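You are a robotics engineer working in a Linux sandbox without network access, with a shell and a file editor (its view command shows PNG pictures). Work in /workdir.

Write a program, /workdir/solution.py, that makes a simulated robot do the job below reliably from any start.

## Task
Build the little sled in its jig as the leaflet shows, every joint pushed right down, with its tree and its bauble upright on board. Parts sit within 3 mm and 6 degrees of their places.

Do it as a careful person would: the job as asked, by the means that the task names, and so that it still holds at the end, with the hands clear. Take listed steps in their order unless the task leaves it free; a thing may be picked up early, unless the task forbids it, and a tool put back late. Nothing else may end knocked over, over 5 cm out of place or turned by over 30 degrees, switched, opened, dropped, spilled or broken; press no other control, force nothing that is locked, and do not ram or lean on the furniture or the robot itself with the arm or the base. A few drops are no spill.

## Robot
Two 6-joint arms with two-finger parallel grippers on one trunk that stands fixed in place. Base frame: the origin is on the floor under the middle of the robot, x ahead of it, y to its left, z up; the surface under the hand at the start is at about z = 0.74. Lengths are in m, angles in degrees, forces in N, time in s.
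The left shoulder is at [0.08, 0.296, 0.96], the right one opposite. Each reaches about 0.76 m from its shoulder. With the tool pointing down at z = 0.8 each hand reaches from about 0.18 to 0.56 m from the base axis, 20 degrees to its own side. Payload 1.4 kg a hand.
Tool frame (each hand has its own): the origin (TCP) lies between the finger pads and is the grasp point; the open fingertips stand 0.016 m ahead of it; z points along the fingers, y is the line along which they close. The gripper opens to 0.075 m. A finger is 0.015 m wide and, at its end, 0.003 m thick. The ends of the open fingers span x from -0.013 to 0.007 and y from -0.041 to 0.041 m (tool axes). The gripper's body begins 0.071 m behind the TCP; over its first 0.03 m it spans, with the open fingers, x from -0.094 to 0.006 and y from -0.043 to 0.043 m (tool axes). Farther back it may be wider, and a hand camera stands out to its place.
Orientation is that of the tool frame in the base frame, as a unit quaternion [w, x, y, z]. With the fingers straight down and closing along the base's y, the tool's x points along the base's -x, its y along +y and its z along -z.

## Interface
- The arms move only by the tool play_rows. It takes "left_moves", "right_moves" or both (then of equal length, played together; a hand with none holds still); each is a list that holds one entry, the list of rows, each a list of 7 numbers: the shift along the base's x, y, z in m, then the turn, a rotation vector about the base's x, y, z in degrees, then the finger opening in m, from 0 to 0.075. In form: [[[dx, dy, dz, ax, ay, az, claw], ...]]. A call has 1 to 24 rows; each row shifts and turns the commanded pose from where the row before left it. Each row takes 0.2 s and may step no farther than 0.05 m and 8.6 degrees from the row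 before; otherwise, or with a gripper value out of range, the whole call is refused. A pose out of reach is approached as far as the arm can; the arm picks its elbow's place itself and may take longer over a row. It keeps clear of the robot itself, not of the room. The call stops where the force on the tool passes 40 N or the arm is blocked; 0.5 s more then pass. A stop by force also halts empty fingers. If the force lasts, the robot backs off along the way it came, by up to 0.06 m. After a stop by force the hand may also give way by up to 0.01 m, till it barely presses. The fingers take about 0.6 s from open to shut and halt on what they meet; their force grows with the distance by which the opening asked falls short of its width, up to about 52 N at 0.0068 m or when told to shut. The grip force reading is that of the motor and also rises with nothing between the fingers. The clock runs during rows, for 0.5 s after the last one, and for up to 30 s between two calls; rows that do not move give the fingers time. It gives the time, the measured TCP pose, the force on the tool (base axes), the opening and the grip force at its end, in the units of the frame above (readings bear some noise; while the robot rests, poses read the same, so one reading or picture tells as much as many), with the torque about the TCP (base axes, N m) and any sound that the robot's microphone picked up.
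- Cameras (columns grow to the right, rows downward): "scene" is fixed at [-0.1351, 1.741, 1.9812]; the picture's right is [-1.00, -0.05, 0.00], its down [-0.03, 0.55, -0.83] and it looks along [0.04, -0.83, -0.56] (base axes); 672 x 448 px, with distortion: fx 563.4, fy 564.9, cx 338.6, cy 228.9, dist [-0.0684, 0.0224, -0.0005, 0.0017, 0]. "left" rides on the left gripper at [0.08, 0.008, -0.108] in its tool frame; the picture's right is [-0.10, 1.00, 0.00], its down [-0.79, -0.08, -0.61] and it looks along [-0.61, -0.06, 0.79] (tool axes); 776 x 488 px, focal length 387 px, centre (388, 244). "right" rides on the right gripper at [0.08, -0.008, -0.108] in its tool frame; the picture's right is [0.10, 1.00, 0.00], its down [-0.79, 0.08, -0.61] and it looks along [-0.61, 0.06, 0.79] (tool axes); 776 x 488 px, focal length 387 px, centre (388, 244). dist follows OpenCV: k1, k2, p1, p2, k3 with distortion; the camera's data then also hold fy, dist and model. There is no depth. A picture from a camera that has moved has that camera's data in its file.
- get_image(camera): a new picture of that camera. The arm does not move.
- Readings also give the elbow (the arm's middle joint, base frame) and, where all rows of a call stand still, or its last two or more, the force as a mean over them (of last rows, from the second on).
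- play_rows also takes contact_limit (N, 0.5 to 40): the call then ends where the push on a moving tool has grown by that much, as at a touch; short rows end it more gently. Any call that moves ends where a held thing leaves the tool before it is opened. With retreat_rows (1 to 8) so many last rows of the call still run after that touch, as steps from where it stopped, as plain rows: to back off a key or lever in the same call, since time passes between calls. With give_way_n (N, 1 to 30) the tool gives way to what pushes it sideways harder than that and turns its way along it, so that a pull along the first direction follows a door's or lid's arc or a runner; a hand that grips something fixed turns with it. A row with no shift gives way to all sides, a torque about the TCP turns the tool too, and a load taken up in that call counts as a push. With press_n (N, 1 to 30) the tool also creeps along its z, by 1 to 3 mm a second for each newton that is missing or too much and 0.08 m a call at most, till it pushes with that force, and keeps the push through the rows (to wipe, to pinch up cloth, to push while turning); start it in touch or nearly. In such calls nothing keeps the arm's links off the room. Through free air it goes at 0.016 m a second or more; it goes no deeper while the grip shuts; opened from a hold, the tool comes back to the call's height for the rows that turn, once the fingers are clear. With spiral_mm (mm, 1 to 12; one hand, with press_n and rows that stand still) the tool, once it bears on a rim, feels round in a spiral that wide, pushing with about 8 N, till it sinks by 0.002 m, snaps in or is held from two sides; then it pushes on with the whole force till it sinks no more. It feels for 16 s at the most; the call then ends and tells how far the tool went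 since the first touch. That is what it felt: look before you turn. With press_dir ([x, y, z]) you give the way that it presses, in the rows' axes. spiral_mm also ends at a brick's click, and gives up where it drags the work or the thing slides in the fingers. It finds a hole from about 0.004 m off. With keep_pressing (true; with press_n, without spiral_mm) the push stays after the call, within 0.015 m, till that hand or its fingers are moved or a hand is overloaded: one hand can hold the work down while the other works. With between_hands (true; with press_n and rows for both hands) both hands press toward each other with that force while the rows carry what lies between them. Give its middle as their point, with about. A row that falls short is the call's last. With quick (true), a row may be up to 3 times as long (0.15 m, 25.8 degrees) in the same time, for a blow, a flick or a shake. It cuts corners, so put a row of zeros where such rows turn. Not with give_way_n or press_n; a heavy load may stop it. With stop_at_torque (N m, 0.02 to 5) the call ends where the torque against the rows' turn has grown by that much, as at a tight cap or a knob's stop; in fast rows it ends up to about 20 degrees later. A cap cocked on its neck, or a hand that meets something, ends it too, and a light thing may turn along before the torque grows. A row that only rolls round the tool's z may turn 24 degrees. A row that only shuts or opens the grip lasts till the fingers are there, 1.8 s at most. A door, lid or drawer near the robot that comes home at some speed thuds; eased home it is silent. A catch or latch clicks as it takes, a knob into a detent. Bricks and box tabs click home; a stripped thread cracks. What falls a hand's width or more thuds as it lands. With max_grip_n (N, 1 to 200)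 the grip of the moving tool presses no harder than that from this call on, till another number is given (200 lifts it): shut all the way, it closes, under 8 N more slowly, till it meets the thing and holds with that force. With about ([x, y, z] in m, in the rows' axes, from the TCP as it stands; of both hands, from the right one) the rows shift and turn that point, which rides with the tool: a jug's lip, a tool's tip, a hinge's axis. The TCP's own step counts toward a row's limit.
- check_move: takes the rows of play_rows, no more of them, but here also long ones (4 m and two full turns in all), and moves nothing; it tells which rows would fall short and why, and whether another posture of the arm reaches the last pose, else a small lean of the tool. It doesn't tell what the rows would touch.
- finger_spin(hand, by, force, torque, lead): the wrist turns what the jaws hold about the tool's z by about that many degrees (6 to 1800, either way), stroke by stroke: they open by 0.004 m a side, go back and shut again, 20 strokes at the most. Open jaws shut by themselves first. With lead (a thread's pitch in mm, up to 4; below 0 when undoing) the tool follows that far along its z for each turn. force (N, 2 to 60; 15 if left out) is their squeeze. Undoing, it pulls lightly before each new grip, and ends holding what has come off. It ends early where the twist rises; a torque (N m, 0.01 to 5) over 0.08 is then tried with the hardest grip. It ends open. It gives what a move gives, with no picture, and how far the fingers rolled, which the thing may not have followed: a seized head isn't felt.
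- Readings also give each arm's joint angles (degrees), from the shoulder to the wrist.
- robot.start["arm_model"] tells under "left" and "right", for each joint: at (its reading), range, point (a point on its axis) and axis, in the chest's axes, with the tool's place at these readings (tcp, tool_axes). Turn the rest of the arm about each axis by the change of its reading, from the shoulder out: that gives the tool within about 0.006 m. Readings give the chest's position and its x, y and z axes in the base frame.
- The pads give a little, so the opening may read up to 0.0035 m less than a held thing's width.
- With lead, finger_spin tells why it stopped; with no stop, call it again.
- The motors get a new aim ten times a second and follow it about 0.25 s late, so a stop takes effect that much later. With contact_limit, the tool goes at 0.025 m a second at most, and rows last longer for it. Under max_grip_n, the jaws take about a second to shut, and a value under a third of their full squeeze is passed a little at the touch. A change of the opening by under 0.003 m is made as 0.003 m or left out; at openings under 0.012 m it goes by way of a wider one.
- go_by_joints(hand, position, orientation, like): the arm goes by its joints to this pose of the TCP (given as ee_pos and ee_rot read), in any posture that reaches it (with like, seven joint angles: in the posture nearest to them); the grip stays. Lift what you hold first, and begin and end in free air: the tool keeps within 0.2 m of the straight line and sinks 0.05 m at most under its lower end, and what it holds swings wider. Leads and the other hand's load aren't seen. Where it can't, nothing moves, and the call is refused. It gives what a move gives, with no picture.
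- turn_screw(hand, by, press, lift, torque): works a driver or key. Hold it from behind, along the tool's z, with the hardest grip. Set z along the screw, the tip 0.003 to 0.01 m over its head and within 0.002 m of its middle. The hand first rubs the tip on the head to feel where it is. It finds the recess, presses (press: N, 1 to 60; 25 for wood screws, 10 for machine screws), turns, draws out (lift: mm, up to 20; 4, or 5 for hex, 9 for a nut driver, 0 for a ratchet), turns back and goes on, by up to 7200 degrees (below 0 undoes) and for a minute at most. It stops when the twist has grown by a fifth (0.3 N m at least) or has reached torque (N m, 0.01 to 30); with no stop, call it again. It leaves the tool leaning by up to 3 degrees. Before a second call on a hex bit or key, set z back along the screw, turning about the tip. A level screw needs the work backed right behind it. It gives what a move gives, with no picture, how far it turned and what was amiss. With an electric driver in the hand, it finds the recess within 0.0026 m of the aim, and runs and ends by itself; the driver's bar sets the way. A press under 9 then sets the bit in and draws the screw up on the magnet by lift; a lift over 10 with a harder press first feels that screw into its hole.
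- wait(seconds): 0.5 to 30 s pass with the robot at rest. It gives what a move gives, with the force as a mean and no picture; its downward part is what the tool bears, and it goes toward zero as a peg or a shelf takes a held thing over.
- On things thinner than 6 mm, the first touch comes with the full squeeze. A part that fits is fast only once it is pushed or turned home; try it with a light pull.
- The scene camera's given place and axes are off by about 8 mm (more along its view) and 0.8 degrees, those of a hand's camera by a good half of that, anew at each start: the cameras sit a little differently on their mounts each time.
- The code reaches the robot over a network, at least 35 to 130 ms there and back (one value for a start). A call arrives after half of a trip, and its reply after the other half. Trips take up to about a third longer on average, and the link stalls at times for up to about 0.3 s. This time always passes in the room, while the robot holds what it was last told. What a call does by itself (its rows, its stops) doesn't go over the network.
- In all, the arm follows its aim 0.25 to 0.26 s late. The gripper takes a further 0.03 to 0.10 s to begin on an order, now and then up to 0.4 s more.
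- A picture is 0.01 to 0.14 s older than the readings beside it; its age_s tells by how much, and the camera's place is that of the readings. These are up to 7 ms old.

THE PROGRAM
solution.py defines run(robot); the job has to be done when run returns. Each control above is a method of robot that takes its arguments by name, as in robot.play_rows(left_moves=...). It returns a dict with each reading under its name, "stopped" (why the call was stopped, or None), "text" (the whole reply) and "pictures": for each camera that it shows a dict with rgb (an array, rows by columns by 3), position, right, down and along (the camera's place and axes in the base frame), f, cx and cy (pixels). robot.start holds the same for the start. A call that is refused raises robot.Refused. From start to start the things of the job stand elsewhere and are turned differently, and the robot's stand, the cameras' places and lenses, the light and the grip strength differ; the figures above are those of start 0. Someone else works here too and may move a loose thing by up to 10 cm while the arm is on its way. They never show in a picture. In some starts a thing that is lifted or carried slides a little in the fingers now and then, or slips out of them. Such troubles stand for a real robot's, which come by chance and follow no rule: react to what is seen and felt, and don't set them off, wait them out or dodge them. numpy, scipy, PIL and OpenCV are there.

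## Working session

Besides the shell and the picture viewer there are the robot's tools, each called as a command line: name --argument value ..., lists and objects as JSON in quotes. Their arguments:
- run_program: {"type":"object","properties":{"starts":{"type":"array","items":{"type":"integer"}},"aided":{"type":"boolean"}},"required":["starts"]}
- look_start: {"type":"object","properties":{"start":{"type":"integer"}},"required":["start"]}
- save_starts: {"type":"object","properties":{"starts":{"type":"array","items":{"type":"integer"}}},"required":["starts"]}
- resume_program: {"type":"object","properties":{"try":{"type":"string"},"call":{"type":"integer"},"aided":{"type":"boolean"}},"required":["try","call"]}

Start 0 reads:
time_s: 0.0
left_ee_pos: [0.3197, 0.2319, 0.9864]
left_ee_rot: [0.0, -0.001, 1.0, -0.001]
left_contact_force: [-0.3, -0.5, -0.5]
left_torque: [-0.02, 0.03, 0.01]
left_width: 0.0749
left_finger_force: 0.0
left_joint angles: [12.6, 8.5, 0.0, 94.1, 77.4, 89.9, 12.7]
left_elbow: [0.117, 0.2871, 1.221]
right_ee_pos: [0.2851, -0.4304, 1.0111]
right_ee_rot: [0.003, 0.0, 1.0, -0.005]
right_contact_force: [0.8, -0.1, 0.2]
right_torque: [-0.02, 0.02, 0.0]
right_width: 0.0749
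right_finger_force: 0.0
right_joint angles: [-25.7, 5.7, 0.0, 91.5, 82.3, 90.4, -25.6]
right_elbow: [0.102, -0.3202, 1.2231]
chest position: [-0.0, -0.0001, 0.96]
chest axes: [[1.0, 0.0, 0.0], [0.0, 1.0, 0.0], [0.0, 0.0, 1.0]]
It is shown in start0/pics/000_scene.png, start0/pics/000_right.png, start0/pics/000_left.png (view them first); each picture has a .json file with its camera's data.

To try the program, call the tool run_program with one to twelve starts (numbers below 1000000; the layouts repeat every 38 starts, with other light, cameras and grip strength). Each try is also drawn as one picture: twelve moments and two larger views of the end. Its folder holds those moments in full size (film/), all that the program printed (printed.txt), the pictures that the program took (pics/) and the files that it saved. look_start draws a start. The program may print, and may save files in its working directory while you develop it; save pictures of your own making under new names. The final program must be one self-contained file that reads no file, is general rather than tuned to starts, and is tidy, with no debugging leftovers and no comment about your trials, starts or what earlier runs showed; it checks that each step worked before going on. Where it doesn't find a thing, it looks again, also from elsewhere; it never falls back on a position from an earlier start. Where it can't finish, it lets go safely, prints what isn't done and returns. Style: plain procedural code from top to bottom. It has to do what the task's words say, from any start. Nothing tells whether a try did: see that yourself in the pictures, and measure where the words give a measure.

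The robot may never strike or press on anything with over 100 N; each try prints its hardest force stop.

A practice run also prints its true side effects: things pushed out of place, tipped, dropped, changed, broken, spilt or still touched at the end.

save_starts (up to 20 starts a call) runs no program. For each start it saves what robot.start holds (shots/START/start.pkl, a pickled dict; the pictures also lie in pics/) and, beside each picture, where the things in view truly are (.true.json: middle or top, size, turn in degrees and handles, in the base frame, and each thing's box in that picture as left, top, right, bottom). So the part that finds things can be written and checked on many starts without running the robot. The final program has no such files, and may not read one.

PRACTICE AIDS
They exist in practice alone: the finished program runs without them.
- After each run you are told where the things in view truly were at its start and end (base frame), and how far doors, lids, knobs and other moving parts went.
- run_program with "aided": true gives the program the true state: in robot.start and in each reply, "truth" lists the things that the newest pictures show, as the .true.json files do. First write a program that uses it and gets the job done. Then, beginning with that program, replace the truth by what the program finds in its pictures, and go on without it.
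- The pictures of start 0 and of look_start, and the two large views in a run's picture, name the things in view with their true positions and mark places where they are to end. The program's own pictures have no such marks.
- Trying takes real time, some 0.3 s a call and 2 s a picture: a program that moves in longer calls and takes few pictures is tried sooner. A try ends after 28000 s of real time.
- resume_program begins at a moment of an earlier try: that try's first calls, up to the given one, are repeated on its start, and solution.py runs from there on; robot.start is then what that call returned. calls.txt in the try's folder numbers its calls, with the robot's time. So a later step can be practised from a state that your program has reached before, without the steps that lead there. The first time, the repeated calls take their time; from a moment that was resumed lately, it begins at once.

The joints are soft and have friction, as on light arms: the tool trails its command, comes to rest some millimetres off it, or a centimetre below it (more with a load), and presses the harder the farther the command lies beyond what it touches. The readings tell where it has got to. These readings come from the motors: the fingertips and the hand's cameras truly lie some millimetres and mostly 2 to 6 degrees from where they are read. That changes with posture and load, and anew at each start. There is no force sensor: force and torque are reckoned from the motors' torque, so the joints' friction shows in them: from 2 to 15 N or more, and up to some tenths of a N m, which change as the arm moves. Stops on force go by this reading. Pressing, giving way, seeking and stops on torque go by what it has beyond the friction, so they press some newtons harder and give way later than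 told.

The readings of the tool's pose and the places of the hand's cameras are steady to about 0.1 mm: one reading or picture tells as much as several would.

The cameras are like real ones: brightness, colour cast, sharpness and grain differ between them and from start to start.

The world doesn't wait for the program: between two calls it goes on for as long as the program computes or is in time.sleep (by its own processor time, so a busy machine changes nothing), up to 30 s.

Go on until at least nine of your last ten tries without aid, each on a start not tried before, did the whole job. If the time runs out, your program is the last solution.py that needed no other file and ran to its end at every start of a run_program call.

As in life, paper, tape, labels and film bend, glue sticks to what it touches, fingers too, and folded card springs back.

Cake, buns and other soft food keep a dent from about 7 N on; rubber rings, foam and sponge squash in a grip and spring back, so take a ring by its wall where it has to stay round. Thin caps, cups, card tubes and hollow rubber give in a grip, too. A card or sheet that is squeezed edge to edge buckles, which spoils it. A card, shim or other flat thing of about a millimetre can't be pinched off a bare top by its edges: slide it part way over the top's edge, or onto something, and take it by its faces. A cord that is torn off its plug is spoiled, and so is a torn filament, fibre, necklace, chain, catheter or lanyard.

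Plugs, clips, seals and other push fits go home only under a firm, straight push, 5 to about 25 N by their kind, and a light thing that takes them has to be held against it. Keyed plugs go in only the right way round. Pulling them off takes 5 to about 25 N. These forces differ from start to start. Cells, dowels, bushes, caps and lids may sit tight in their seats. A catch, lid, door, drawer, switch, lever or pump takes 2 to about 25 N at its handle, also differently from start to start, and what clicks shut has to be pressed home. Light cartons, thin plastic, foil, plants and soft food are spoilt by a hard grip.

```bash
cd /workdir; ls -laR . | head -50; for f in start0/pics/*.json; do echo $f; cat $f; echo; done; nproc; python3 -c "import cv2, scipy, numpy; print(cv2.__version__, scipy.__version__, numpy.__version__)"
```

```text
.:
total 16
drwxr-xr-x  4 agent agent 4096 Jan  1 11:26 .
drwxr-xr-x 22 root  root  4096 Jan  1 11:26 ..
drwxr-xr-x  2 agent agent 4096 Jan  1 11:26 pics
drwxr-xr-x  3 agent agent 4096 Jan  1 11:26 start0

./pics:
total 8
drwxr-xr-x 2 agent agent 4096 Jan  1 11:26 .
drwxr-xr-x 4 agent agent 4096 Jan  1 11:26 ..

./start0:
total 12
drwxr-xr-x 3 agent agent 4096 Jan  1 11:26 .
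drwxr-xr-x 4 agent agent 4096 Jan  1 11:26 ..
drwxr-xr-x 2 agent agent 4096 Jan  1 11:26 pics

./start0/pics:
total 1328
drwxr-xr-x 2 agent agent   4096 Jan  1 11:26 .
drwxr-xr-x 3 agent agent   4096 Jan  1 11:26 ..
-rw-r--r-- 1 agent agent    199 Jan  1  1970 000_left.json
-rw-r--r-- 1 agent agent 431615 Jan  1  1970 000_left.png
-rw-r--r-- 1 agent agent    199 Jan  1  1970 000_right.json
-rw-r--r-- 1 agent agent 438987 Jan  1  1970 000_right.png
-rw-r--r-- 1 agent agent    278 Jan  1  1970 000_scene.json
-rw-r--r-- 1 agent agent 459566 Jan  1  1970 000_scene.png
start0/pics/000_left.json
{"position": [0.2406, 0.2393, 1.0954], "right": [0.0977, 0.9953, 0.0002], "down": [0.7866, -0.0773, 0.6126], "along": [0.6097, -0.0597, -0.7903], "f": 386.8, "cx": 388.0, "cy": 244.0, "age_s": 0.021}
start0/pics/000_right.json
{"position": [0.2045, -0.436, 1.1189], "right": [-0.0955, 0.9954, -0.0095], "down": [0.7837, 0.0811, 0.6158], "along": [0.6137, 0.0513, -0.7878], "f": 386.8, "cx": 388.0, "cy": 244.0, "age_s": 0.041}
start0/pics/000_scene.json
{"position": [-0.1351, 1.741, 1.9812], "right": [-0.9986, -0.0532, 0.0], "down": [-0.0296, 0.5547, -0.8315], "along": [0.0442, -0.8303, -0.5555], "f": 563.4, "cx": 338.6, "cy": 228.9, "fy": 564.9, "dist": [-0.0684, 0.0224, -0.0005, 0.0017, 0], "model": "radial", "age_s": 0.093}
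2
4.12.0 1.16.1 2.3.5
```

View /workdir/start0/pics/000_scene.png

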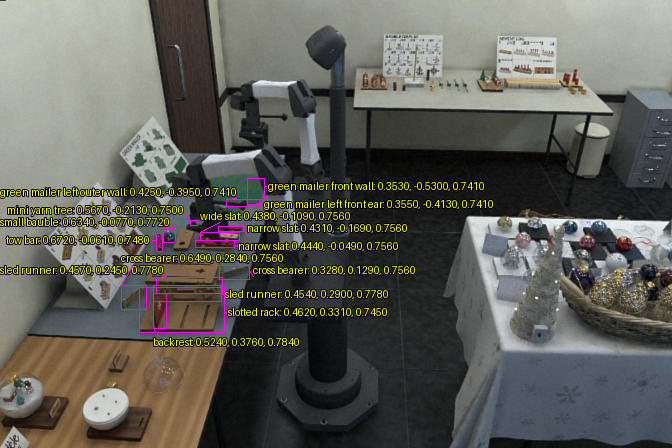

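View /workdir/start0/pics/000_right.png

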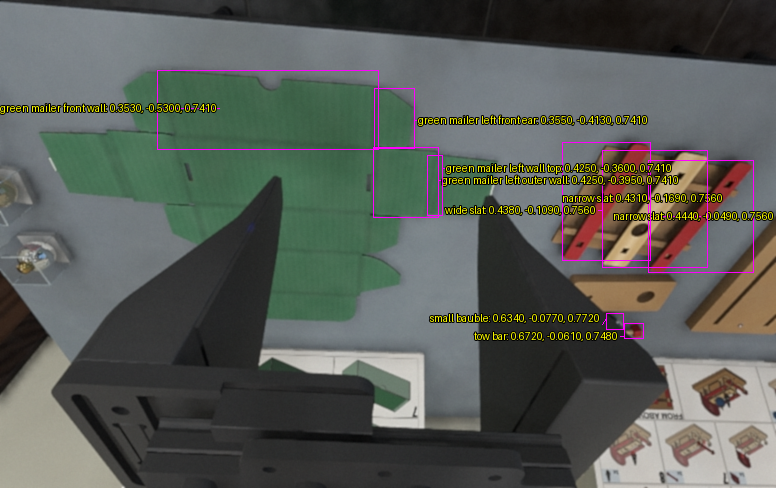

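View /workdir/start0/pics/000_left.png

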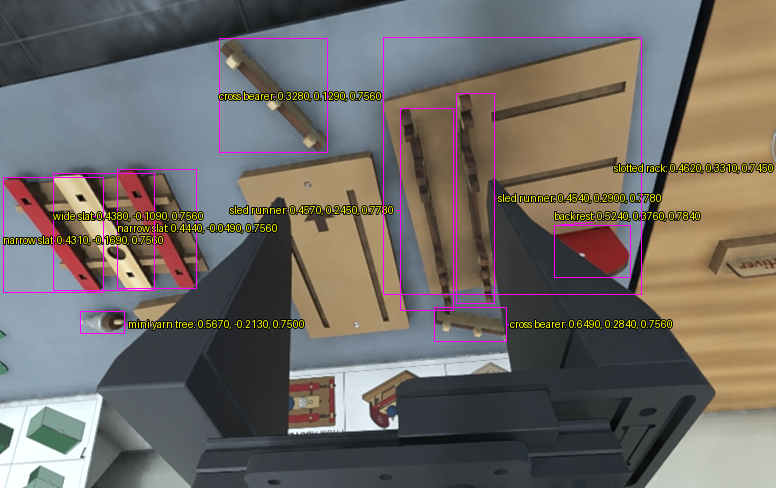

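save_starts --starts '[0,1,2,3,4,5,6,7,8,9,10,11,12,13,14,15,16,17,18,19]'

```text
shots/0: start.pkl, pics/000_scene.true.json, pics/000_right.true.json, pics/000_left.true.json
shots/1: start.pkl, pics/000_scene.true.json, pics/000_right.true.json, pics/000_left.true.json
shots/2: start.pkl, pics/000_scene.true.json, pics/000_right.true.json, pics/000_left.true.json
shots/3: start.pkl, pics/000_scene.true.json, pics/000_right.true.json, pics/000_left.true.json
shots/4: start.pkl, pics/000_scene.true.json, pics/000_right.true.json, pics/000_left.true.json
shots/5: start.pkl, pics/000_scene.true.json, pics/000_right.true.json, pics/000_left.true.json
shots/6: start.pkl, pics/000_scene.true.json, pics/000_right.true.json, pics/000_left.true.json
shots/7: start.pkl, pics/000_scene.true.json, pics/000_right.true.json, pics/000_left.true.json
shots/8: start.pkl, pics/000_scene.true.json, pics/000_right.true.json, pics/000_left.true.json
shots/9: start.pkl, pics/000_scene.true.json, pics/000_right.true.json, pics/000_left.true.json
shots/10: start.pkl, pics/000_scene.true.json, pics/000_right.true.json, pics/000_left.true.json
shots/11: start.pkl, pics/000_scene.true.json, pics/000_right.true.json, pics/000_left.true.json
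shots/12: start.pkl, pics/000_scene.true.json, pics/000_right.true.json, pics/000_left.true.json
shots/13: start.pkl, pics/000_scene.true.json, pics/000_right.true.json, pics/000_left.true.json
shots/14: start.pkl, pics/000_scene.true.json, pics/000_right.true.json, pics/000_left.true.json
shots/15: start.pkl, pics/000_scene.true.json, pics/000_right.true.json, pics/000_left.true.json
shots/16: start.pkl, pics/000_scene.true.json, pics/000_right.true.json, pics/000_left.true.json
shots/17: start.pkl, pics/000_scene.true.json, pics/000_right.true.json, pics/000_left.true.json
shots/18: start.pkl, pics/000_scene.true.json, pics/000_right.true.json, pics/000_left.true.json
shots/19: start.pkl, pics/000_scene.true.json, pics/000_right.true.json, pics/000_left.true.json
```

look_start --start 1

```text
time_s: 0.0
left_ee_pos: [0.3353, 0.207, 0.9581]
left_ee_rot: [-0.003, 0.0, 1.0, -0.002]
left_contact_force: [0.0, 0.8, 0.3]
left_torque: [0.01, 0.0, -0.01]
left_width: 0.075
left_finger_force: 0.1
left_joint angles: [16.1, 13.5, 0.0, 94.4, 72.2, 89.7, 16.1]
left_elbow: [0.139, 0.277, 1.2169]
right_ee_pos: [0.3129, -0.1144, 0.9579]
right_ee_rot: [-0.001, 0.0, 1.0, 0.002]
right_contact_force: [-0.1, -0.1, 0.0]
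right_torque: [-0.02, 0.02, 0.0]
right_width: 0.075
right_finger_force: 0.1
right_joint angles: [31.9, 17.2, 0.0, 89.6, 73.1, 89.8, 31.9]
right_elbow: [0.1431, -0.248, 1.212]
chest position: [-0.0, 0.0, 0.9601]
chest axes: [[1.0, 0.0, 0.0], [0.0, 1.0, 0.0], [0.0, 0.0, 1.0]]
pictures: runs/002_start1/pics/000_scene.png, runs/002_start1/pics/000_right.png, runs/002_start1/pics/000_left.png
```

```bash
cd /workdir; ls shots/0 shots/0/pics; for c in scene left right; do cat shots/0/pics/000_$c.true.json; echo; echo; done; python3 -c "
import pickle
d=pickle.load(open('shots/0/start.pkl','rb'))
for k,v in d.items():
    if k=='pictures':
        for c,p in v.items(): print(c,{a:(b if a!='rgb' else b.shape) for a,b in p.items()})
    else: print(k,v)
"
```

```text
shots/0:
pics
start.pkl

shots/0/pics:
000_left.json
000_left.png
000_left.true.json
000_right.json
000_right.png
000_right.true.json
000_scene.json
000_scene.png
000_scene.true.json
{"time_s": 0.0, "things": [{"name": "sled runner", "centre": [0.454, 0.29, 0.778], "size": [0.008, 0.23, 0.067], "yaw": -87.0, "tilt": 0, "foot_top_z": [0.744, 0.811], "box": [153, 285, 221, 301]}, {"name": "sled runner", "centre": [0.457, 0.245, 0.778], "size": [0.008, 0.23, 0.067], "yaw": -87.0, "tilt": 0, "foot_top_z": [0.744, 0.811], "box": [156, 277, 222, 293]}, {"name": "cross bearer", "centre": [0.328, 0.129, 0.756], "size": [0.11, 0.008, 0.032], "yaw": -152.0, "tilt": 0, "foot_top_z": [0.74, 0.772], "box": [219, 265, 249, 279]}, {"name": "cross bearer", "centre": [0.649, 0.284, 0.756], "size": [0.11, 0.008, 0.032], "yaw": 66.0, "tilt": 0, "foot_top_z": [0.74, 0.772], "box": [121, 285, 146, 309]}, {"name": "backrest", "centre": [0.524, 0.376, 0.784], "size": [0.11, 0.008, 0.08], "yaw": -87.0, "tilt": 0, "foot_top_z": [0.744, 0.824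], "box": [153, 293, 166, 328]}, {"name": "narrow slat", "centre": [0.444, -0.049, 0.756], "size": [0.02, 0.155, 0.006], "yaw": -96.0, "tilt": 0, "foot_top_z": [0.753, 0.759], "box": [195, 240, 234, 247]}, {"name": "narrow slat", "centre": [0.431, -0.169, 0.756], "size": [0.02, 0.155, 0.006], "yaw": -96.0, "tilt": 0, "foot_top_z": [0.753, 0.759], "box": [218, 226, 243, 231]}, {"name": "wide slat", "centre": [0.438, -0.109, 0.756], "size": [0.032, 0.155, 0.006], "yaw": -96.0, "tilt": 0, "foot_top_z": [0.753, 0.759], "box": [200, 232, 239, 240]}, {"name": "tow bar", "centre": [0.672, -0.061, 0.748], "size": [0.116, 0.016, 0.016], "yaw": -69.0, "tilt": 0, "foot_top_z": [0.74, 0.756], "box": [156, 233, 162, 251]}, {"name": "small bauble", "centre": [0.634, -0.077, 0.772], "size": [0.045, 0.045, 0.064], "yaw": 40.0, "tilt": 0, "foot_top_z": [0.74, 0.804], "box": [163, 228, 175, 242]}, {"name": "mini yarn tree", "centre": [0.567, -0.213, 0.75], "size": [0.028, 0.028, 0.075], "yaw": 5.0, "tilt": 101, "foot_top_z": [0.727, 0.773], "box": [190, 220, 197, 225]}, {"name": "green mailer left front ear", "centre": [0.355, -0.413, 0.741], "handles": [[0.358, -0.402, 0.741]], "moves": "turns", "axis": [1.0, 0.0, 0.0], "pivot": [0.352, -0.43, 0.741], "now": -0.0, "shut_open": [90.0, 0.0], "box": [247, 199, 260, 204]}, {"name": "green mailer front wall", "centre": [0.353, -0.53, 0.741], "moves": "turns", "axis": [0.0, 1.0, 0.0], "pivot": [0.385, -0.53, 0.741], "now": -0.0, "shut_open": [90.0, 0.0], "box": [247, 178, 264, 199]}, {"name": "slotted rack", "centre": [0.462, 0.331, 0.745], "size": [0.211, 0.241, 0.011], "yaw": -87.0, "tilt": 0, "foot_top_z": [0.74, 0.751], "box": [139, 287, 224, 332]}, {"name": "green mailer left outer wall", "centre": [0.425, -0.395, 0.741], "moves": "turns",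 "axis": [1.0, 0.0, 0.0], "pivot": [0.425, -0.427, 0.741], "now": -0.0, "shut_open": [90.0, 0.0], "box": [226, 199, 247, 206]}, {"name": "green mailer left wall top", "centre": [0.425, -0.36, 0.741], "moves": "turns", "axis": [1.0, 0.0, 0.0], "pivot": [0.425, -0.364, 0.741], "now": -0.0, "shut_open": [90.0, 0.0]}]}

{"time_s": 0.0, "things": [{"name": "sled runner", "centre": [0.454, 0.29, 0.778], "size": [0.008, 0.23, 0.067], "yaw": -87.0, "tilt": 0, "foot_top_z": [0.744, 0.811], "box": [456, 93, 494, 303]}, {"name": "sled runner", "centre": [0.457, 0.245, 0.778], "size": [0.008, 0.23, 0.067], "yaw": -87.0, "tilt": 0, "foot_top_z": [0.744, 0.811], "box": [400, 108, 453, 310]}, {"name": "cross bearer", "centre": [0.328, 0.129, 0.756], "size": [0.11, 0.008, 0.032], "yaw": -152.0, "tilt": 0, "foot_top_z": [0.74, 0.772], "box": [219, 38, 327, 152]}, {"name": "cross bearer", "centre": [0.649, 0.284, 0.756], "size": [0.11, 0.008, 0.032], "yaw": 66.0, "tilt": 0, "foot_top_z": [0.74, 0.772], "box": [434, 307, 506, 341]}, {"name": "backrest", "centre": [0.524, 0.376, 0.784], "size": [0.11, 0.008, 0.08], "yaw": -87.0, "tilt": 0, "foot_top_z": [0.744, 0.824], "box": [554, 225, 630, 277]}, {"name": "narrow slat", "centre": [0.444, -0.049, 0.756], "size": [0.02, 0.155, 0.006], "yaw": -96.0, "tilt": 0, "foot_top_z": [0.753, 0.759], "box": [117, 169, 196, 288]}, {"name": "narrow slat", "centre": [0.431, -0.169, 0.756], "size": [0.02, 0.155, 0.006], "yaw": -96.0, "tilt": 0, "foot_top_z": [0.753, 0.759], "box": [3, 177, 103, 292]}, {"name": "wide slat", "centre": [0.438, -0.109, 0.756], "size": [0.032, 0.155, 0.006], "yaw": -96.0, "tilt": 0, "foot_top_z": [0.753, 0.759], "box": [53, 173, 154, 290]}, {"name": "tow bar", "centre": [0.672, -0.061, 0.748], "size": [0.116, 0.016, 0.016], "yaw":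 -69.0, "tilt": 0, "foot_top_z": [0.74, 0.756]}, {"name": "small bauble", "centre": [0.634, -0.077, 0.772], "size": [0.045, 0.045, 0.064], "yaw": 40.0, "tilt": 0, "foot_top_z": [0.74, 0.804]}, {"name": "mini yarn tree", "centre": [0.567, -0.213, 0.75], "size": [0.028, 0.028, 0.075], "yaw": 5.0, "tilt": 101, "foot_top_z": [0.727, 0.773], "box": [80, 311, 124, 333]}, {"name": "green mailer left front ear", "centre": [0.355, -0.413, 0.741], "handles": [[0.358, -0.402, 0.741]], "moves": "turns", "axis": [1.0, 0.0, 0.0], "pivot": [0.352, -0.43, 0.741], "now": -0.0, "shut_open": [90.0, 0.0]}, {"name": "green mailer front wall", "centre": [0.353, -0.53, 0.741], "moves": "turns", "axis": [0.0, 1.0, 0.0], "pivot": [0.385, -0.53, 0.741], "now": -0.0, "shut_open": [90.0, 0.0]}, {"name": "slotted rack", "centre": [0.462, 0.331, 0.745], "size": [0.211, 0.241, 0.011], "yaw": -87.0, "tilt": 0, "foot_top_z": [0.74, 0.751], "box": [383, 37, 641, 294]}, {"name": "green mailer left outer wall", "centre": [0.425, -0.395, 0.741], "moves": "turns", "axis": [1.0, 0.0, 0.0], "pivot": [0.425, -0.427, 0.741], "now": -0.0, "shut_open": [90.0, 0.0]}, {"name": "green mailer left wall top", "centre": [0.425, -0.36, 0.741], "moves": "turns", "axis": [1.0, 0.0, 0.0], "pivot": [0.425, -0.364, 0.741], "now": -0.0, "shut_open": [90.0, 0.0]}]}

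{"time_s": 0.0, "things": [{"name": "sled runner", "centre": [0.454, 0.29, 0.778], "size": [0.008, 0.23, 0.067], "yaw": -87.0, "tilt": 0, "foot_top_z": [0.744, 0.811]}, {"name": "sled runner", "centre": [0.457, 0.245, 0.778], "size": [0.008, 0.23, 0.067], "yaw": -87.0, "tilt": 0, "foot_top_z": [0.744, 0.811]}, {"name": "cross bearer", "centre": [0.328, 0.129, 0.756], "size": [0.11, 0.008, 0.032], "yaw": -152.0, "tilt": 0, "foot_top_z": [0.74, 0.772]}, {"name": "cross bearer", "centre": [0.649, 0.284, 0.756], "size": [0.11, 0.008, 0.032], "yaw": 66.0, "tilt": 0, "foot_top_z": [0.74, 0.772]}, {"name": "backrest", "centre": [0.524, 0.376, 0.784], "size": [0.11, 0.008, 0.08], "yaw": -87.0, "tilt": 0, "foot_top_z": [0.744, 0.824]}, {"name": "narrow slat", "centre": [0.444, -0.049, 0.756], "size": [0.02, 0.155, 0.006], "yaw": -96.0, "tilt": 0, "foot_top_z": [0.753, 0.759], "box": [648, 160, 753, 272]}, {"name": "narrow slat", "centre": [0.431, -0.169, 0.756], "size": [0.02, 0.155, 0.006], "yaw": -96.0, "tilt": 0, "foot_top_z": [0.753, 0.759], "box": [562, 142, 650, 260]}, {"name": "wide slat", "centre": [0.438, -0.109, 0.756], "size": [0.032, 0.155, 0.006], "yaw": -96.0, "tilt": 0, "foot_top_z": [0.753, 0.759], "box": [602, 150, 707, 267]}, {"name": "tow bar", "centre": [0.672, -0.061, 0.748], "size": [0.116, 0.016, 0.016], "yaw": -69.0, "tilt": 0, "foot_top_z": [0.74, 0.756], "box": [624, 323, 643, 338]}, {"name": "small bauble", "centre": [0.634, -0.077, 0.772], "size": [0.045, 0.045, 0.064], "yaw": 40.0, "tilt": 0, "foot_top_z": [0.74, 0.804], "box": [606, 313, 623, 329]}, {"name": "mini yarn tree", "centre": [0.567, -0.213, 0.75], "size": [0.028, 0.028, 0.075], "yaw": 5.0, "tilt": 101, "foot_top_z": [0.727, 0.773]}, {"name": "green mailer left front ear", "centre": [0.355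, -0.413, 0.741], "handles": [[0.358, -0.402, 0.741]], "moves": "turns", "axis": [1.0, 0.0, 0.0], "pivot": [0.352, -0.43, 0.741], "now": -0.0, "shut_open": [90.0, 0.0], "box": [374, 88, 414, 148]}, {"name": "green mailer front wall", "centre": [0.353, -0.53, 0.741], "moves": "turns", "axis": [0.0, 1.0, 0.0], "pivot": [0.385, -0.53, 0.741], "now": -0.0, "shut_open": [90.0, 0.0], "box": [157, 70, 378, 149]}, {"name": "slotted rack", "centre": [0.462, 0.331, 0.745], "size": [0.211, 0.241, 0.011], "yaw": -87.0, "tilt": 0, "foot_top_z": [0.74, 0.751]}, {"name": "green mailer left outer wall", "centre": [0.425, -0.395, 0.741], "moves": "turns", "axis": [1.0, 0.0, 0.0], "pivot": [0.425, -0.427, 0.741], "now": -0.0, "shut_open": [90.0, 0.0], "box": [373, 147, 438, 217]}, {"name": "green mailer left wall top", "centre": [0.425, -0.36, 0.741], "moves": "turns", "axis": [1.0, 0.0, 0.0], "pivot": [0.425, -0.364, 0.741], "now": -0.0, "shut_open": [90.0, 0.0], "box": [427, 155, 442, 215]}]}

stopped None
text time_s: 0.0
left_ee_pos: [0.3197, 0.2319, 0.9864]
left_ee_rot: [0.0, -0.001, 1.0, -0.001]
left_contact_force: [-0.3, -0.5, -0.5]
left_torque: [-0.02, 0.03, 0.01]
left_width: 0.0749
left_finger_force: 0.0
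left_joint angles: [12.6, 8.5, 0.0, 94.1, 77.4, 89.9, 12.7]
left_elbow: [0.117, 0.2871, 1.221]
right_ee_pos: [0.2851, -0.4304, 1.0111]
right_ee_rot: [0.003, 0.0, 1.0, -0.005]
right_contact_force: [0.8, -0.1, 0.2]
right_torque: [-0.02, 0.02, 0.0]
right_width: 0.0749
right_finger_force: 0.0
right_joint angles: [-25.7, 5.7, 0.0, 91.5, 82.3, 90.4, -25.6]
right_elbow: [0.102, -0.3202, 1.2231]
chest position: [-0.0, -0.0001, 0.96]
chest axes: [[1.0, 0.0, 0.0], [0.0, 1.0, 0.0], [0.0, 0.0, 1.0]]
time_s 0.0
left_ee_pos [0.3197, 0.2319, 0.9864]
left_ee_rot [0.0, -0.001, 1.0, -0.001]
left_contact_force [-0.3, -0.5, -0.5]
left_torque [-0.02, 0.03, 0.01]
left_width 0.0749
left_finger_force 0.0
left_joint angles [12.6, 8.5, 0.0, 94.1, 77.4, 89.9, 12.7]
left_elbow [0.117, 0.2871, 1.221]
right_ee_pos [0.2851, -0.4304, 1.0111]
right_ee_rot [0.003, 0.0, 1.0, -0.005]
right_contact_force [0.8, -0.1, 0.2]
right_torque [-0.02, 0.02, 0.0]
right_width 0.0749
right_finger_force 0.0
right_joint angles [-25.7, 5.7, 0.0, 91.5, 82.3, 90.4, -25.6]
right_elbow [0.102, -0.3202, 1.2231]
chest position [-0.0, -0.0001, 0.96]
chest axes [[1.0, 0.0, 0.0], [0.0, 1.0, 0.0], [0.0, 0.0, 1.0]]
scene {'position': array([-0.1351,  1.741 ,  1.9812]), 'right': array([-0.9986, -0.0532,  0.    ]), 'down': array([-0.0296,  0.5547, -0.8315]), 'along': array([ 0.0442, -0.8303, -0.5555]), 'f': 563.4, 'cx': 338.6, 'cy': 228.9, 'fy': 564.9, 'dist': array([-0.0684,  0.0224, -0.0005,  0.0017,  0.    ]), 'model': 'radial', 'age_s': 0.093, 'rgb': (448, 672, 3)}
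right {'position': array([ 0.2045, -0.436 ,  1.1189]), 'right': array([-0.0955,  0.9954, -0.0095]), 'down': array([0.7837, 0.0811, 0.6158]), 'along': array([ 0.6137,  0.0513, -0.7878]), 'f': 386.8, 'cx': 388.0, 'cy': 244.0, 'age_s': 0.041, 'rgb': (488, 776, 3)}
left {'position': array([0.2406, 0.2393, 1.0954]), 'right': array([9.770e-02, 9.953e-01, 2.000e-04]), 'down': array([ 0.7866, -0.0773,  0.6126]), 'along': array([ 0.6097, -0.0597, -0.7903]), 'f': 386.8, 'cx': 388.0, 'cy': 244.0, 'age_s': 0.021, 'rgb': (488, 776, 3)}
arm_model {'left': {'at': [12.58, 8.47, 0.0, 94.07, 77.43, 89.95, 12.65], 'range': [[-148.0, 173.0], [-88.0, 118.0], [0.0, 0.0], [2.0, 175.0], [-88.0, 88.0], [2.0, 178.0], [-118.0, 118.0]], 'point': [[0.06, 0.3, -0.0409], [0.0795, 0.2956, 0.0], [0.0795, 0.2956, 0.0], [0.1175, 0.2871, 0.2611], [0.3636, 0.2322, 0.2665], [0.4022, 0.2236, 0.1925], [0.3637, 0.2322, 0.1572]], 'axis': [[0.0, 0.0, -1.0], [0.2178, 0.976, 0.0], [0.0, 0.0, 0.0], [0.2178, 0.976, 0.0], [0.2178, 0.976, 0.0], [0.976, -0.2178, 0.0005], [-0.0003, 0.001, 1.0]], 'slides': [False, False, False, False, False, False, False], 'tcp': [0.3197, 0.232, 0.0262], 'tool_axes': [[-1.0, -0.0013, -0.0003], [-0.0013, 1.0, -0.001], [0.0003, -0.001, -1.0]]}, 'right': {'at': [-25.65, 5.68, 0.0, 91.5, 82.29, 90.37, -25.62], 'range': [[-148.0, 173.0], [-88.0, 118.0], [0.0, 0.0], [2.0, 175.0], [-88.0, 88.0], [2.0, 178.0], [-118.0, 118.0]], 'point': [[0.06, -0.3, -0.0409], [0.078, -0.3086, 0.0], [0.078, -0.3086, 0.0], [0.1016, -0.3199, 0.2627], [0.3275, -0.4284, 0.2916], [0.3637, -0.4458, 0.218], [0.3283, -0.4291, 0.1823]], 'axis': [[0.0, 0.0, 1.0], [0.4329, 0.9014, 0.0], [0.0, 0.0, 0.0], [0.4329, 0.9014, 0.0], [0.4329, 0.9014, 0.0], [-0.9014, 0.4329, -0.0093], [0.0056, -0.0099, -0.9999]], 'slides': [False, False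, False, False, False, False, False], 'tcp': [0.285, -0.4304, 0.0511], 'tool_axes': [[-1.0, 0.0005, -0.0056], [0.0005, 1.0, -0.0099], [0.0056, -0.0099, -0.9999]]}}
```

View /workdir/runs/002_start1/pics/000_right.png

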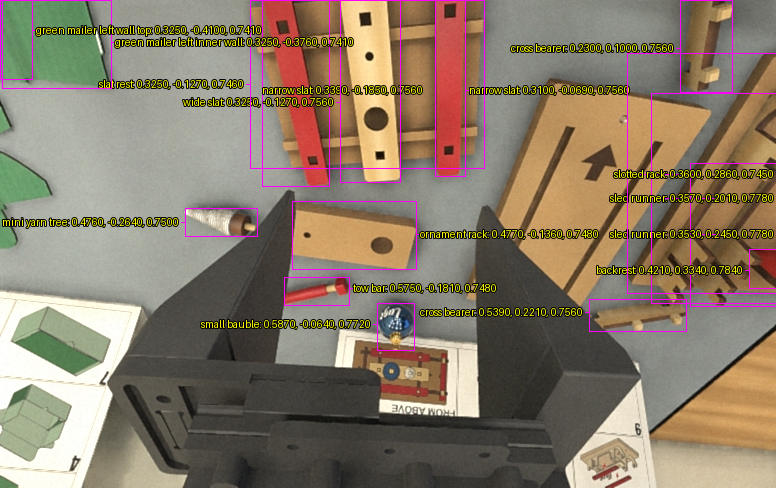

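View /workdir/runs/002_start1/pics/000_left.png

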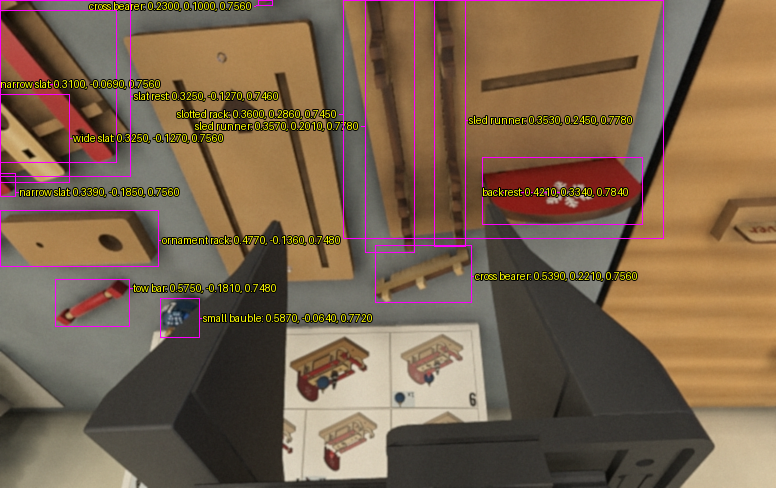

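save_starts --starts '[20,21,22,23,24,25,26,27,28,29,30,31,32,33,34,35,36,37]'

```text
shots/20: start.pkl, pics/000_scene.true.json, pics/000_right.true.json, pics/000_left.true.json
shots/21: start.pkl, pics/000_scene.true.json, pics/000_right.true.json, pics/000_left.true.json
shots/22: start.pkl, pics/000_scene.true.json, pics/000_right.true.json, pics/000_left.true.json
shots/23: start.pkl, pics/000_scene.true.json, pics/000_right.true.json, pics/000_left.true.json
shots/24: start.pkl, pics/000_scene.true.json, pics/000_right.true.json, pics/000_left.true.json
shots/25: start.pkl, pics/000_scene.true.json, pics/000_right.true.json, pics/000_left.true.json
shots/26: start.pkl, pics/000_scene.true.json, pics/000_right.true.json, pics/000_left.true.json
shots/27: start.pkl, pics/000_scene.true.json, pics/000_right.true.json, pics/000_left.true.json
shots/28: start.pkl, pics/000_scene.true.json, pics/000_right.true.json, pics/000_left.true.json
shots/29: start.pkl, pics/000_scene.true.json, pics/000_right.true.json, pics/000_left.true.json
shots/30: start.pkl, pics/000_scene.true.json, pics/000_right.true.json, pics/000_left.true.json
shots/31: start.pkl, pics/000_scene.true.json, pics/000_right.true.json, pics/000_left.true.json
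shots/32: start.pkl, pics/000_scene.true.json, pics/000_right.true.json, pics/000_left.true.json
shots/33: start.pkl, pics/000_scene.true.json, pics/000_right.true.json, pics/000_left.true.json
shots/34: start.pkl, pics/000_scene.true.json, pics/000_right.true.json, pics/000_left.true.json
shots/35: start.pkl, pics/000_scene.true.json, pics/000_right.true.json, pics/000_left.true.json
shots/36: start.pkl, pics/000_scene.true.json, pics/000_right.true.json, pics/000_left.true.json
shots/37: start.pkl, pics/000_scene.true.json, pics/000_right.true.json, pics/000_left.true.json
```

```bash
cd /workdir; cat > tab.py <<'E'
import json,glob,pickle,sys
for s in range(38):
    try: d=pickle.load(open(f'shots/{s}/start.pkl','rb'))
    except: continue
    th={}
    for c in ('scene','left','right'):
        for t in json.load(open(f'shots/{s}/pics/000_{c}.true.json'))['things']:
            if 'mailer' in t['name']: continue
            th[(t['name'],tuple(t.get('centre',t.get('top',[0]))))]=t
    print('---',s,d['left_ee_pos'],d['right_ee_pos'])
    if len(sys.argv)>1 and s>=int(sys.argv[1]): continue
    for k,t in sorted(th.items()):
        print('  ',t['name'],t.get('centre'),t.get('size'),t.get('yaw'),t.get('tilt'),t.get('foot_top_z'),{a:b for a,b in t.items() if a not in('name','centre','size','yaw','tilt','foot_top_z','box')})
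E
python3 tab.py 8
```

```text
--- 0 [0.3197, 0.2319, 0.9864] [0.2851, -0.4304, 1.0111]
   backrest [0.524, 0.376, 0.784] [0.11, 0.008, 0.08] -87.0 0 [0.744, 0.824] {}
   cross bearer [0.328, 0.129, 0.756] [0.11, 0.008, 0.032] -152.0 0 [0.74, 0.772] {}
   cross bearer [0.649, 0.284, 0.756] [0.11, 0.008, 0.032] 66.0 0 [0.74, 0.772] {}
   mini yarn tree [0.567, -0.213, 0.75] [0.028, 0.028, 0.075] 5.0 101 [0.727, 0.773] {}
   narrow slat [0.431, -0.169, 0.756] [0.02, 0.155, 0.006] -96.0 0 [0.753, 0.759] {}
   narrow slat [0.444, -0.049, 0.756] [0.02, 0.155, 0.006] -96.0 0 [0.753, 0.759] {}
   sled runner [0.454, 0.29, 0.778] [0.008, 0.23, 0.067] -87.0 0 [0.744, 0.811] {}
   sled runner [0.457, 0.245, 0.778] [0.008, 0.23, 0.067] -87.0 0 [0.744, 0.811] {}
   slotted rack [0.462, 0.331, 0.745] [0.211, 0.241, 0.011] -87.0 0 [0.74, 0.751] {}
   small bauble [0.634, -0.077, 0.772] [0.045, 0.045, 0.064] 40.0 0 [0.74, 0.804] {}
   tow bar [0.672, -0.061, 0.748] [0.116, 0.016, 0.016] -69.0 0 [0.74, 0.756] {}
   wide slat [0.438, -0.109, 0.756] [0.032, 0.155, 0.006] -96.0 0 [0.753, 0.759] {}
--- 1 [0.3353, 0.207, 0.9581] [0.3129, -0.1144, 0.9579]
   backrest [0.421, 0.334, 0.784] [0.11, 0.008, 0.08] -85.0 0 [0.744, 0.824] {}
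   cross bearer [0.23, 0.1, 0.756] [0.11, 0.008, 0.032] 26.0 0 [0.74, 0.772] {}
   cross bearer [0.539, 0.221, 0.756] [0.11, 0.008, 0.032] -65.0 0 [0.74, 0.772] {}
   mini yarn tree [0.476, -0.264, 0.75] [0.028, 0.028, 0.075] 160.0 101 [0.725, 0.776] {}
   narrow slat [0.31, -0.069, 0.756] [0.02, 0.155, 0.006] -76.0 0 [0.753, 0.759] {}
   narrow slat [0.339, -0.185, 0.756] [0.02, 0.155, 0.006] -76.0 0 [0.753, 0.759] {}
   ornament rack [0.477, -0.136, 0.748] [0.138, 0.058, 0.016] -91.0 0 [0.74, 0.756] {}
   slat rest [0.325, -0.127, 0.746] [0.17, 0.13, 0.013] -76.0 0 [0.74, 0.753] {}
   sled runner [0.353, 0.245, 0.778] [0.008, 0.23, 0.067] -85.0 0 [0.744, 0.811] {}
   sled runner [0.357, 0.201, 0.778] [0.008, 0.23, 0.067] -85.0 0 [0.744, 0.811] {}
   slotted rack [0.36, 0.286, 0.745] [0.211, 0.241, 0.011] -85.0 0 [0.74, 0.751] {}
   small bauble [0.587, -0.064, 0.772] [0.045, 0.045, 0.064] 120.0 0 [0.74, 0.804] {}
   tow bar [0.575, -0.181, 0.748] [0.116, 0.016, 0.016] -63.0 0 [0.74, 0.756] {}
   wide slat [0.325, -0.127, 0.756] [0.032, 0.155, 0.006] -76.0 0 [0.753, 0.759] {}
--- 2 [0.3083, 0.2432, 1.0179] [0.3005, -0.3988, 0.9553]
   backrest [0.492, 0.362, 0.784] [0.11, 0.008, 0.08] -89.0 0 [0.744, 0.824] {}
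   cross bearer [0.263, 0.197, 0.756] [0.11, 0.008, 0.032] -107.0 0 [0.74, 0.772] {}
   cross bearer [0.412, 0.361, 0.76] [0.11, 0.008, 0.032] -89.0 0 [0.744, 0.776] {}
   mini yarn tree [0.48, -0.195, 0.777] [0.028, 0.028, 0.075] 122.0 0 [0.74, 0.815] {}
   narrow slat [0.322, -0.149, 0.756] [0.02, 0.155, 0.006] -98.0 0 [0.753, 0.759] {}
   narrow slat [0.338, -0.03, 0.756] [0.02, 0.155, 0.006] -98.0 0 [0.753, 0.759] {}
   sled runner [0.418, 0.279, 0.778] [0.008, 0.23, 0.067] -89.0 0 [0.744, 0.811] {}
   sled runner [0.419, 0.234, 0.778] [0.008, 0.23, 0.067] -89.0 0 [0.744, 0.811] {}
   small bauble [0.55, -0.118, 0.772] [0.045, 0.045, 0.064] 165.0 0 [0.74, 0.804] {}
   tow bar [0.597, 0.296, 0.748] [0.116, 0.016, 0.016] -85.0 0 [0.74, 0.756] {}
   wide slat [0.33, -0.09, 0.756] [0.032, 0.155, 0.006] -98.0 0 [0.753, 0.759] {}
--- 3 [0.2534, 0.4756, 0.9837] [0.2709, -0.4528, 0.9565]
   backrest [0.539, 0.305, 0.784] [0.11, 0.008, 0.08] -94.0 0 [0.744, 0.824] {}
   cross bearer [0.313, 0.247, 0.756] [0.11, 0.008, 0.032] 91.0 0 [0.74, 0.772] {}
   cross bearer [0.46, 0.31, 0.76] [0.11, 0.008, 0.032] -94.0 0 [0.744, 0.776] {}
   mini yarn tree [0.583, -0.274, 0.777] [0.028, 0.028, 0.075] 8.0 0 [0.74, 0.815] {}
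   narrow slat [0.366, -0.223, 0.756] [0.02, 0.155, 0.006] -103.0 0 [0.753, 0.759] {}
   narrow slat [0.393, -0.106, 0.756] [0.02, 0.155, 0.006] -103.0 0 [0.753, 0.759] {}
   sled runner [0.456, 0.183, 0.778] [0.008, 0.23, 0.067] -94.0 0 [0.744, 0.811] {}
   sled runner [0.459, 0.228, 0.778] [0.008, 0.23, 0.067] -94.0 0 [0.744, 0.811] {}
   small bauble [0.635, -0.161, 0.772] [0.045, 0.045, 0.064] 156.0 0 [0.74, 0.804] {}
   tow bar [0.58, -0.176, 0.748] [0.116, 0.016, 0.016] 94.0 0 [0.74, 0.756] {}
   wide slat [0.379, -0.165, 0.756] [0.032, 0.155, 0.006] -103.0 0 [0.753, 0.759] {}
--- 4 [0.237, 0.4875, 1.0247] [0.2813, -0.4352, 1.0195]
   backrest [0.552, 0.334, 0.784] [0.11, 0.008, 0.08] -82.0 0 [0.744, 0.824] {}
   cross bearer [0.465, 0.417, 0.756] [0.11, 0.008, 0.032] -147.0 0 [0.74, 0.772] {}
   cross bearer [0.668, 0.224, 0.756] [0.11, 0.008, 0.032] -82.0 0 [0.74, 0.772] {}
   mini yarn tree [0.601, -0.261, 0.75] [0.028, 0.028, 0.075] 8.0 101 [0.724, 0.777] {}
   narrow slat [0.397, -0.031, 0.756] [0.02, 0.155, 0.006] -86.0 0 [0.753, 0.759] {}
   narrow slat [0.405, -0.151, 0.756] [0.02, 0.155, 0.006] -86.0 0 [0.753, 0.759] {}
   sled runner [0.488, 0.242, 0.778] [0.008, 0.23, 0.067] -82.0 0 [0.744, 0.811] {}
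   sled runner [0.494, 0.198, 0.778] [0.008, 0.23, 0.067] -82.0 0 [0.744, 0.811] {}
   small bauble [0.66, -0.141, 0.772] [0.045, 0.045, 0.064] 2.0 0 [0.74, 0.804] {}
   tow bar [0.679, -0.219, 0.748] [0.116, 0.016, 0.016] -89.0 0 [0.74, 0.756] {}
   wide slat [0.401, -0.091, 0.756] [0.032, 0.155, 0.006] -86.0 0 [0.753, 0.759] {}
--- 5 [0.3147, 0.5364, 0.9585] [0.3075, -0.1278, 0.9782]
   backrest [0.6, 0.31, 0.784] [0.11, 0.008, 0.08] -95.0 0 [0.744, 0.824] {}
   big bauble cap [0.527, 0.625, 0.756] [0.027, 0.027, 0.031] -90.0 0 [0.74, 0.771] {}
   clear dome [0.387, 0.58, 0.777] [0.122, 0.122, 0.074] -90.0 0 [0.74, 0.814] {}
   cross bearer [0.349, 0.226, 0.756] [0.11, 0.008, 0.032] 99.0 0 [0.74, 0.772] {}
   cross bearer [0.521, 0.317, 0.76] [0.11, 0.008, 0.032] -95.0 0 [0.744, 0.776] {}
   mini yarn tree [0.418, -0.264, 0.777] [0.028, 0.028, 0.075] -12.0 0 [0.74, 0.815] {}
   name board [0.537, 0.54, 0.763] [0.054, 0.004, 0.036] -90.0 0 [0.745, 0.781] {}
   narrow slat [0.348, -0.172, 0.756] [0.02, 0.155, 0.006] -98.0 0 [0.753, 0.759] {}
   narrow slat [0.366, -0.053, 0.756] [0.02, 0.155, 0.006] -98.0 0 [0.753, 0.759] {}
   slat rest [0.357, -0.112, 0.746] [0.17, 0.13, 0.013] -98.0 0 [0.74, 0.753] {}
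   sled runner [0.514, 0.191, 0.778] [0.008, 0.23, 0.067] -95.0 0 [0.744, 0.811] {}
   sled runner [0.518, 0.235, 0.778] [0.008, 0.23, 0.067] -95.0 0 [0.744, 0.811] {}
   slotted block [0.537, 0.54, 0.747] [0.06, 0.04, 0.015] -90.0 0 [0.74, 0.755] {}
   small bauble [0.617, -0.108, 0.772] [0.045, 0.045, 0.064] 11.0 0 [0.74, 0.804] {}
   tow bar [0.66, -0.25, 0.748] [0.116, 0.016, 0.016] 180.0 0 [0.74, 0.756] {}
   wide slat [0.357, -0.112, 0.756] [0.032, 0.155, 0.006] -98.0 0 [0.753, 0.759] {}
--- 6 [0.3472, 0.1864, 0.9578] [0.3055, -0.1321, 0.9574]
   backrest [0.43, 0.307, 0.784] [0.11, 0.008, 0.08] -90.0 0 [0.744, 0.824] {}
   cross bearer [0.295, 0.065, 0.756] [0.11, 0.008, 0.032] 144.0 0 [0.74, 0.772] {}
   cross bearer [0.35, 0.306, 0.76] [0.11, 0.008, 0.032] -90.0 0 [0.744, 0.776] {}
   mini yarn tree [0.581, -0.115, 0.777] [0.028, 0.028, 0.075] -55.0 0 [0.74, 0.815] {}
   narrow slat [0.337, -0.101, 0.756] [0.02, 0.155, 0.006] -74.0 0 [0.753, 0.759] {}
   narrow slat [0.371, -0.217, 0.756] [0.02, 0.155, 0.006] -74.0 0 [0.753, 0.759] {}
   ornament rack [0.497, -0.117, 0.748] [0.138, 0.058, 0.016] -88.0 0 [0.74, 0.756] {}
   slat rest [0.354, -0.159, 0.746] [0.17, 0.13, 0.013] -74.0 0 [0.74, 0.753] {}
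   sled runner [0.355, 0.179, 0.778] [0.008, 0.23, 0.067] -90.0 0 [0.744, 0.811] {}
   sled runner [0.355, 0.224, 0.778] [0.008, 0.23, 0.067] -90.0 0 [0.744, 0.811] {}
   slotted rack [0.365, 0.265, 0.745] [0.211, 0.241, 0.011] -90.0 0 [0.74, 0.751] {}
   small bauble [0.495, -0.079, 0.784] [0.045, 0.045, 0.064] -88.0 0 [0.753, 0.816] {}
   tow bar [0.602, -0.213, 0.748] [0.116, 0.016, 0.016] 82.0 0 [0.74, 0.756] {}
   wide slat [0.354, -0.159, 0.756] [0.032, 0.155, 0.006] -74.0 0 [0.753, 0.759] {}
--- 7 [0.2196, 0.5089, 1.0] [0.2931, -0.4113, 0.9547]
   backrest [0.542, 0.38, 0.784] [0.11, 0.008, 0.08] -81.0 0 [0.744, 0.824] {}
   cross bearer [0.394, 0.356, 0.76] [0.11, 0.008, 0.032] -81.0 0 [0.744, 0.776] {}
   cross bearer [0.463, 0.367, 0.76] [0.11, 0.008, 0.032] -81.0 0 [0.744, 0.776] {}
   mini yarn tree [0.739, -0.14, 0.777] [0.028, 0.028, 0.075] 12.0 0 [0.74, 0.815] {}
   narrow slat [0.377, -0.026, 0.756] [0.02, 0.155, 0.006] -80.0 0 [0.753, 0.759] {}
   narrow slat [0.398, -0.144, 0.756] [0.02, 0.155, 0.006] -80.0 0 [0.753, 0.759] {}
   sled runner [0.481, 0.287, 0.778] [0.008, 0.23, 0.067] -81.0 0 [0.744, 0.811] {}
   sled runner [0.488, 0.243, 0.778] [0.008, 0.23, 0.067] -81.0 0 [0.744, 0.811] {}
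   small bauble [0.641, -0.084, 0.772] [0.045, 0.045, 0.064] 93.0 0 [0.74, 0.804] {}
   tow bar [0.672, 0.024, 0.748] [0.116, 0.016, 0.016] 112.0 0 [0.74, 0.756] {}
   wide slat [0.388, -0.085, 0.756] [0.032, 0.155, 0.006] -80.0 0 [0.753, 0.759] {}
--- 8 [0.2813, 0.276, 0.9582] [0.2984, -0.3999, 0.9571]
--- 9 [0.2993, 0.1462, 1.0162] [0.3121, -0.1167, 0.9579]
--- 10 [0.3554, 0.1722, 0.9579] [0.278, -0.4383, 0.9756]
--- 11 [0.3477, 0.3039, 0.9581] [0.2728, -0.0053, 0.9578]
--- 12 [0.3063, 0.2498, 1.026] [0.2871, -0.4238, 0.9837]
--- 13 [0.3214, 0.2277, 1.0123] [0.2936, -0.4109, 0.955]
--- 14 [0.3088, 0.5423, 0.9577] [0.2728, -0.4471, 1.0135]
--- 15 [0.2508, 0.4805, 0.9574] [0.271, -0.4482, 0.9896]
--- 16 [0.3249, 0.2235, 0.9581] [0.2877, -0.4249, 1.0039]
--- 17 [0.2404, 0.4913, 0.9576] [0.2806, -0.435, 1.0175]
--- 18 [0.2426, 0.4838, 0.9923] [0.2626, -0.0769, 0.9941]
--- 19 [0.2846, 0.2738, 0.9581] [0.2996, -0.3921, 0.9579]
--- 20 [0.2844, 0.1746, 1.0031] [0.2953, -0.4086, 0.9545]
--- 21 [0.2115, 0.5093, 0.9586] [0.2955, -0.4054, 0.9562]
--- 22 [0.3229, 0.2295, 0.9899] [0.2841, -0.4307, 0.9763]
--- 23 [0.3163, 0.2318, 0.9571] [0.2695, -0.0457, 1.0017]
--- 24 [0.3281, 0.2218, 0.9572] [0.2837, -0.4276, 0.9551]
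--- 25 [0.2996, 0.2556, 0.9724] [0.294, -0.4074, 0.9933]
--- 26 [0.2419, 0.5978, 0.9593] [0.3017, -0.3906, 0.9785]
--- 27 [0.2694, 0.1972, 1.0284] [0.3239, -0.081, 0.9576]
--- 28 [0.2265, 0.4976, 1.0075] [0.2888, -0.4215, 0.9553]
--- 29 [0.2728, 0.2819, 0.9868] [0.272, -0.0183, 0.9579]
--- 30 [0.3172, 0.2336, 1.0233] [0.2822, -0.4329, 0.9703]
--- 31 [0.3152, 0.348, 0.9547] [0.1582, -0.5409, 1.0197]
--- 32 [0.3309, 0.2166, 0.9579] [0.2549, -0.0918, 1.0165]
--- 33 [0.2042, 0.5181, 0.9589] [0.2704, -0.0394, 0.9576]
--- 34 [0.34, 0.2027, 0.9581] [0.2802, -0.4353, 1.0108]
--- 35 [0.3554, 0.173, 0.9577] [0.2801, -0.4337, 0.9562]
--- 36 [0.2164, 0.5048, 1.0135] [0.2956, -0.4113, 0.9546]
--- 37 [0.2934, 0.1578, 1.0265] [0.3163, -0.1052, 0.9581]
```

```bash
cd /workdir; python3 - <<'E'
import cv2,numpy as np
ims=[]
for s in (2,3,5,6,7,9):
    row=[cv2.imread(f'shots/{s}/pics/000_{c}.png') for c in ('left','right')]
    row=[cv2.rotate(r,cv2.ROTATE_180) for r in row]
    ims.append(np.hstack(row))
cv2.imwrite('pics/m1.png',np.vstack(ims[:3]))
cv2.imwrite('pics/m2.png',np.vstack(ims[3:]))
E
```

```text
(no output)
```

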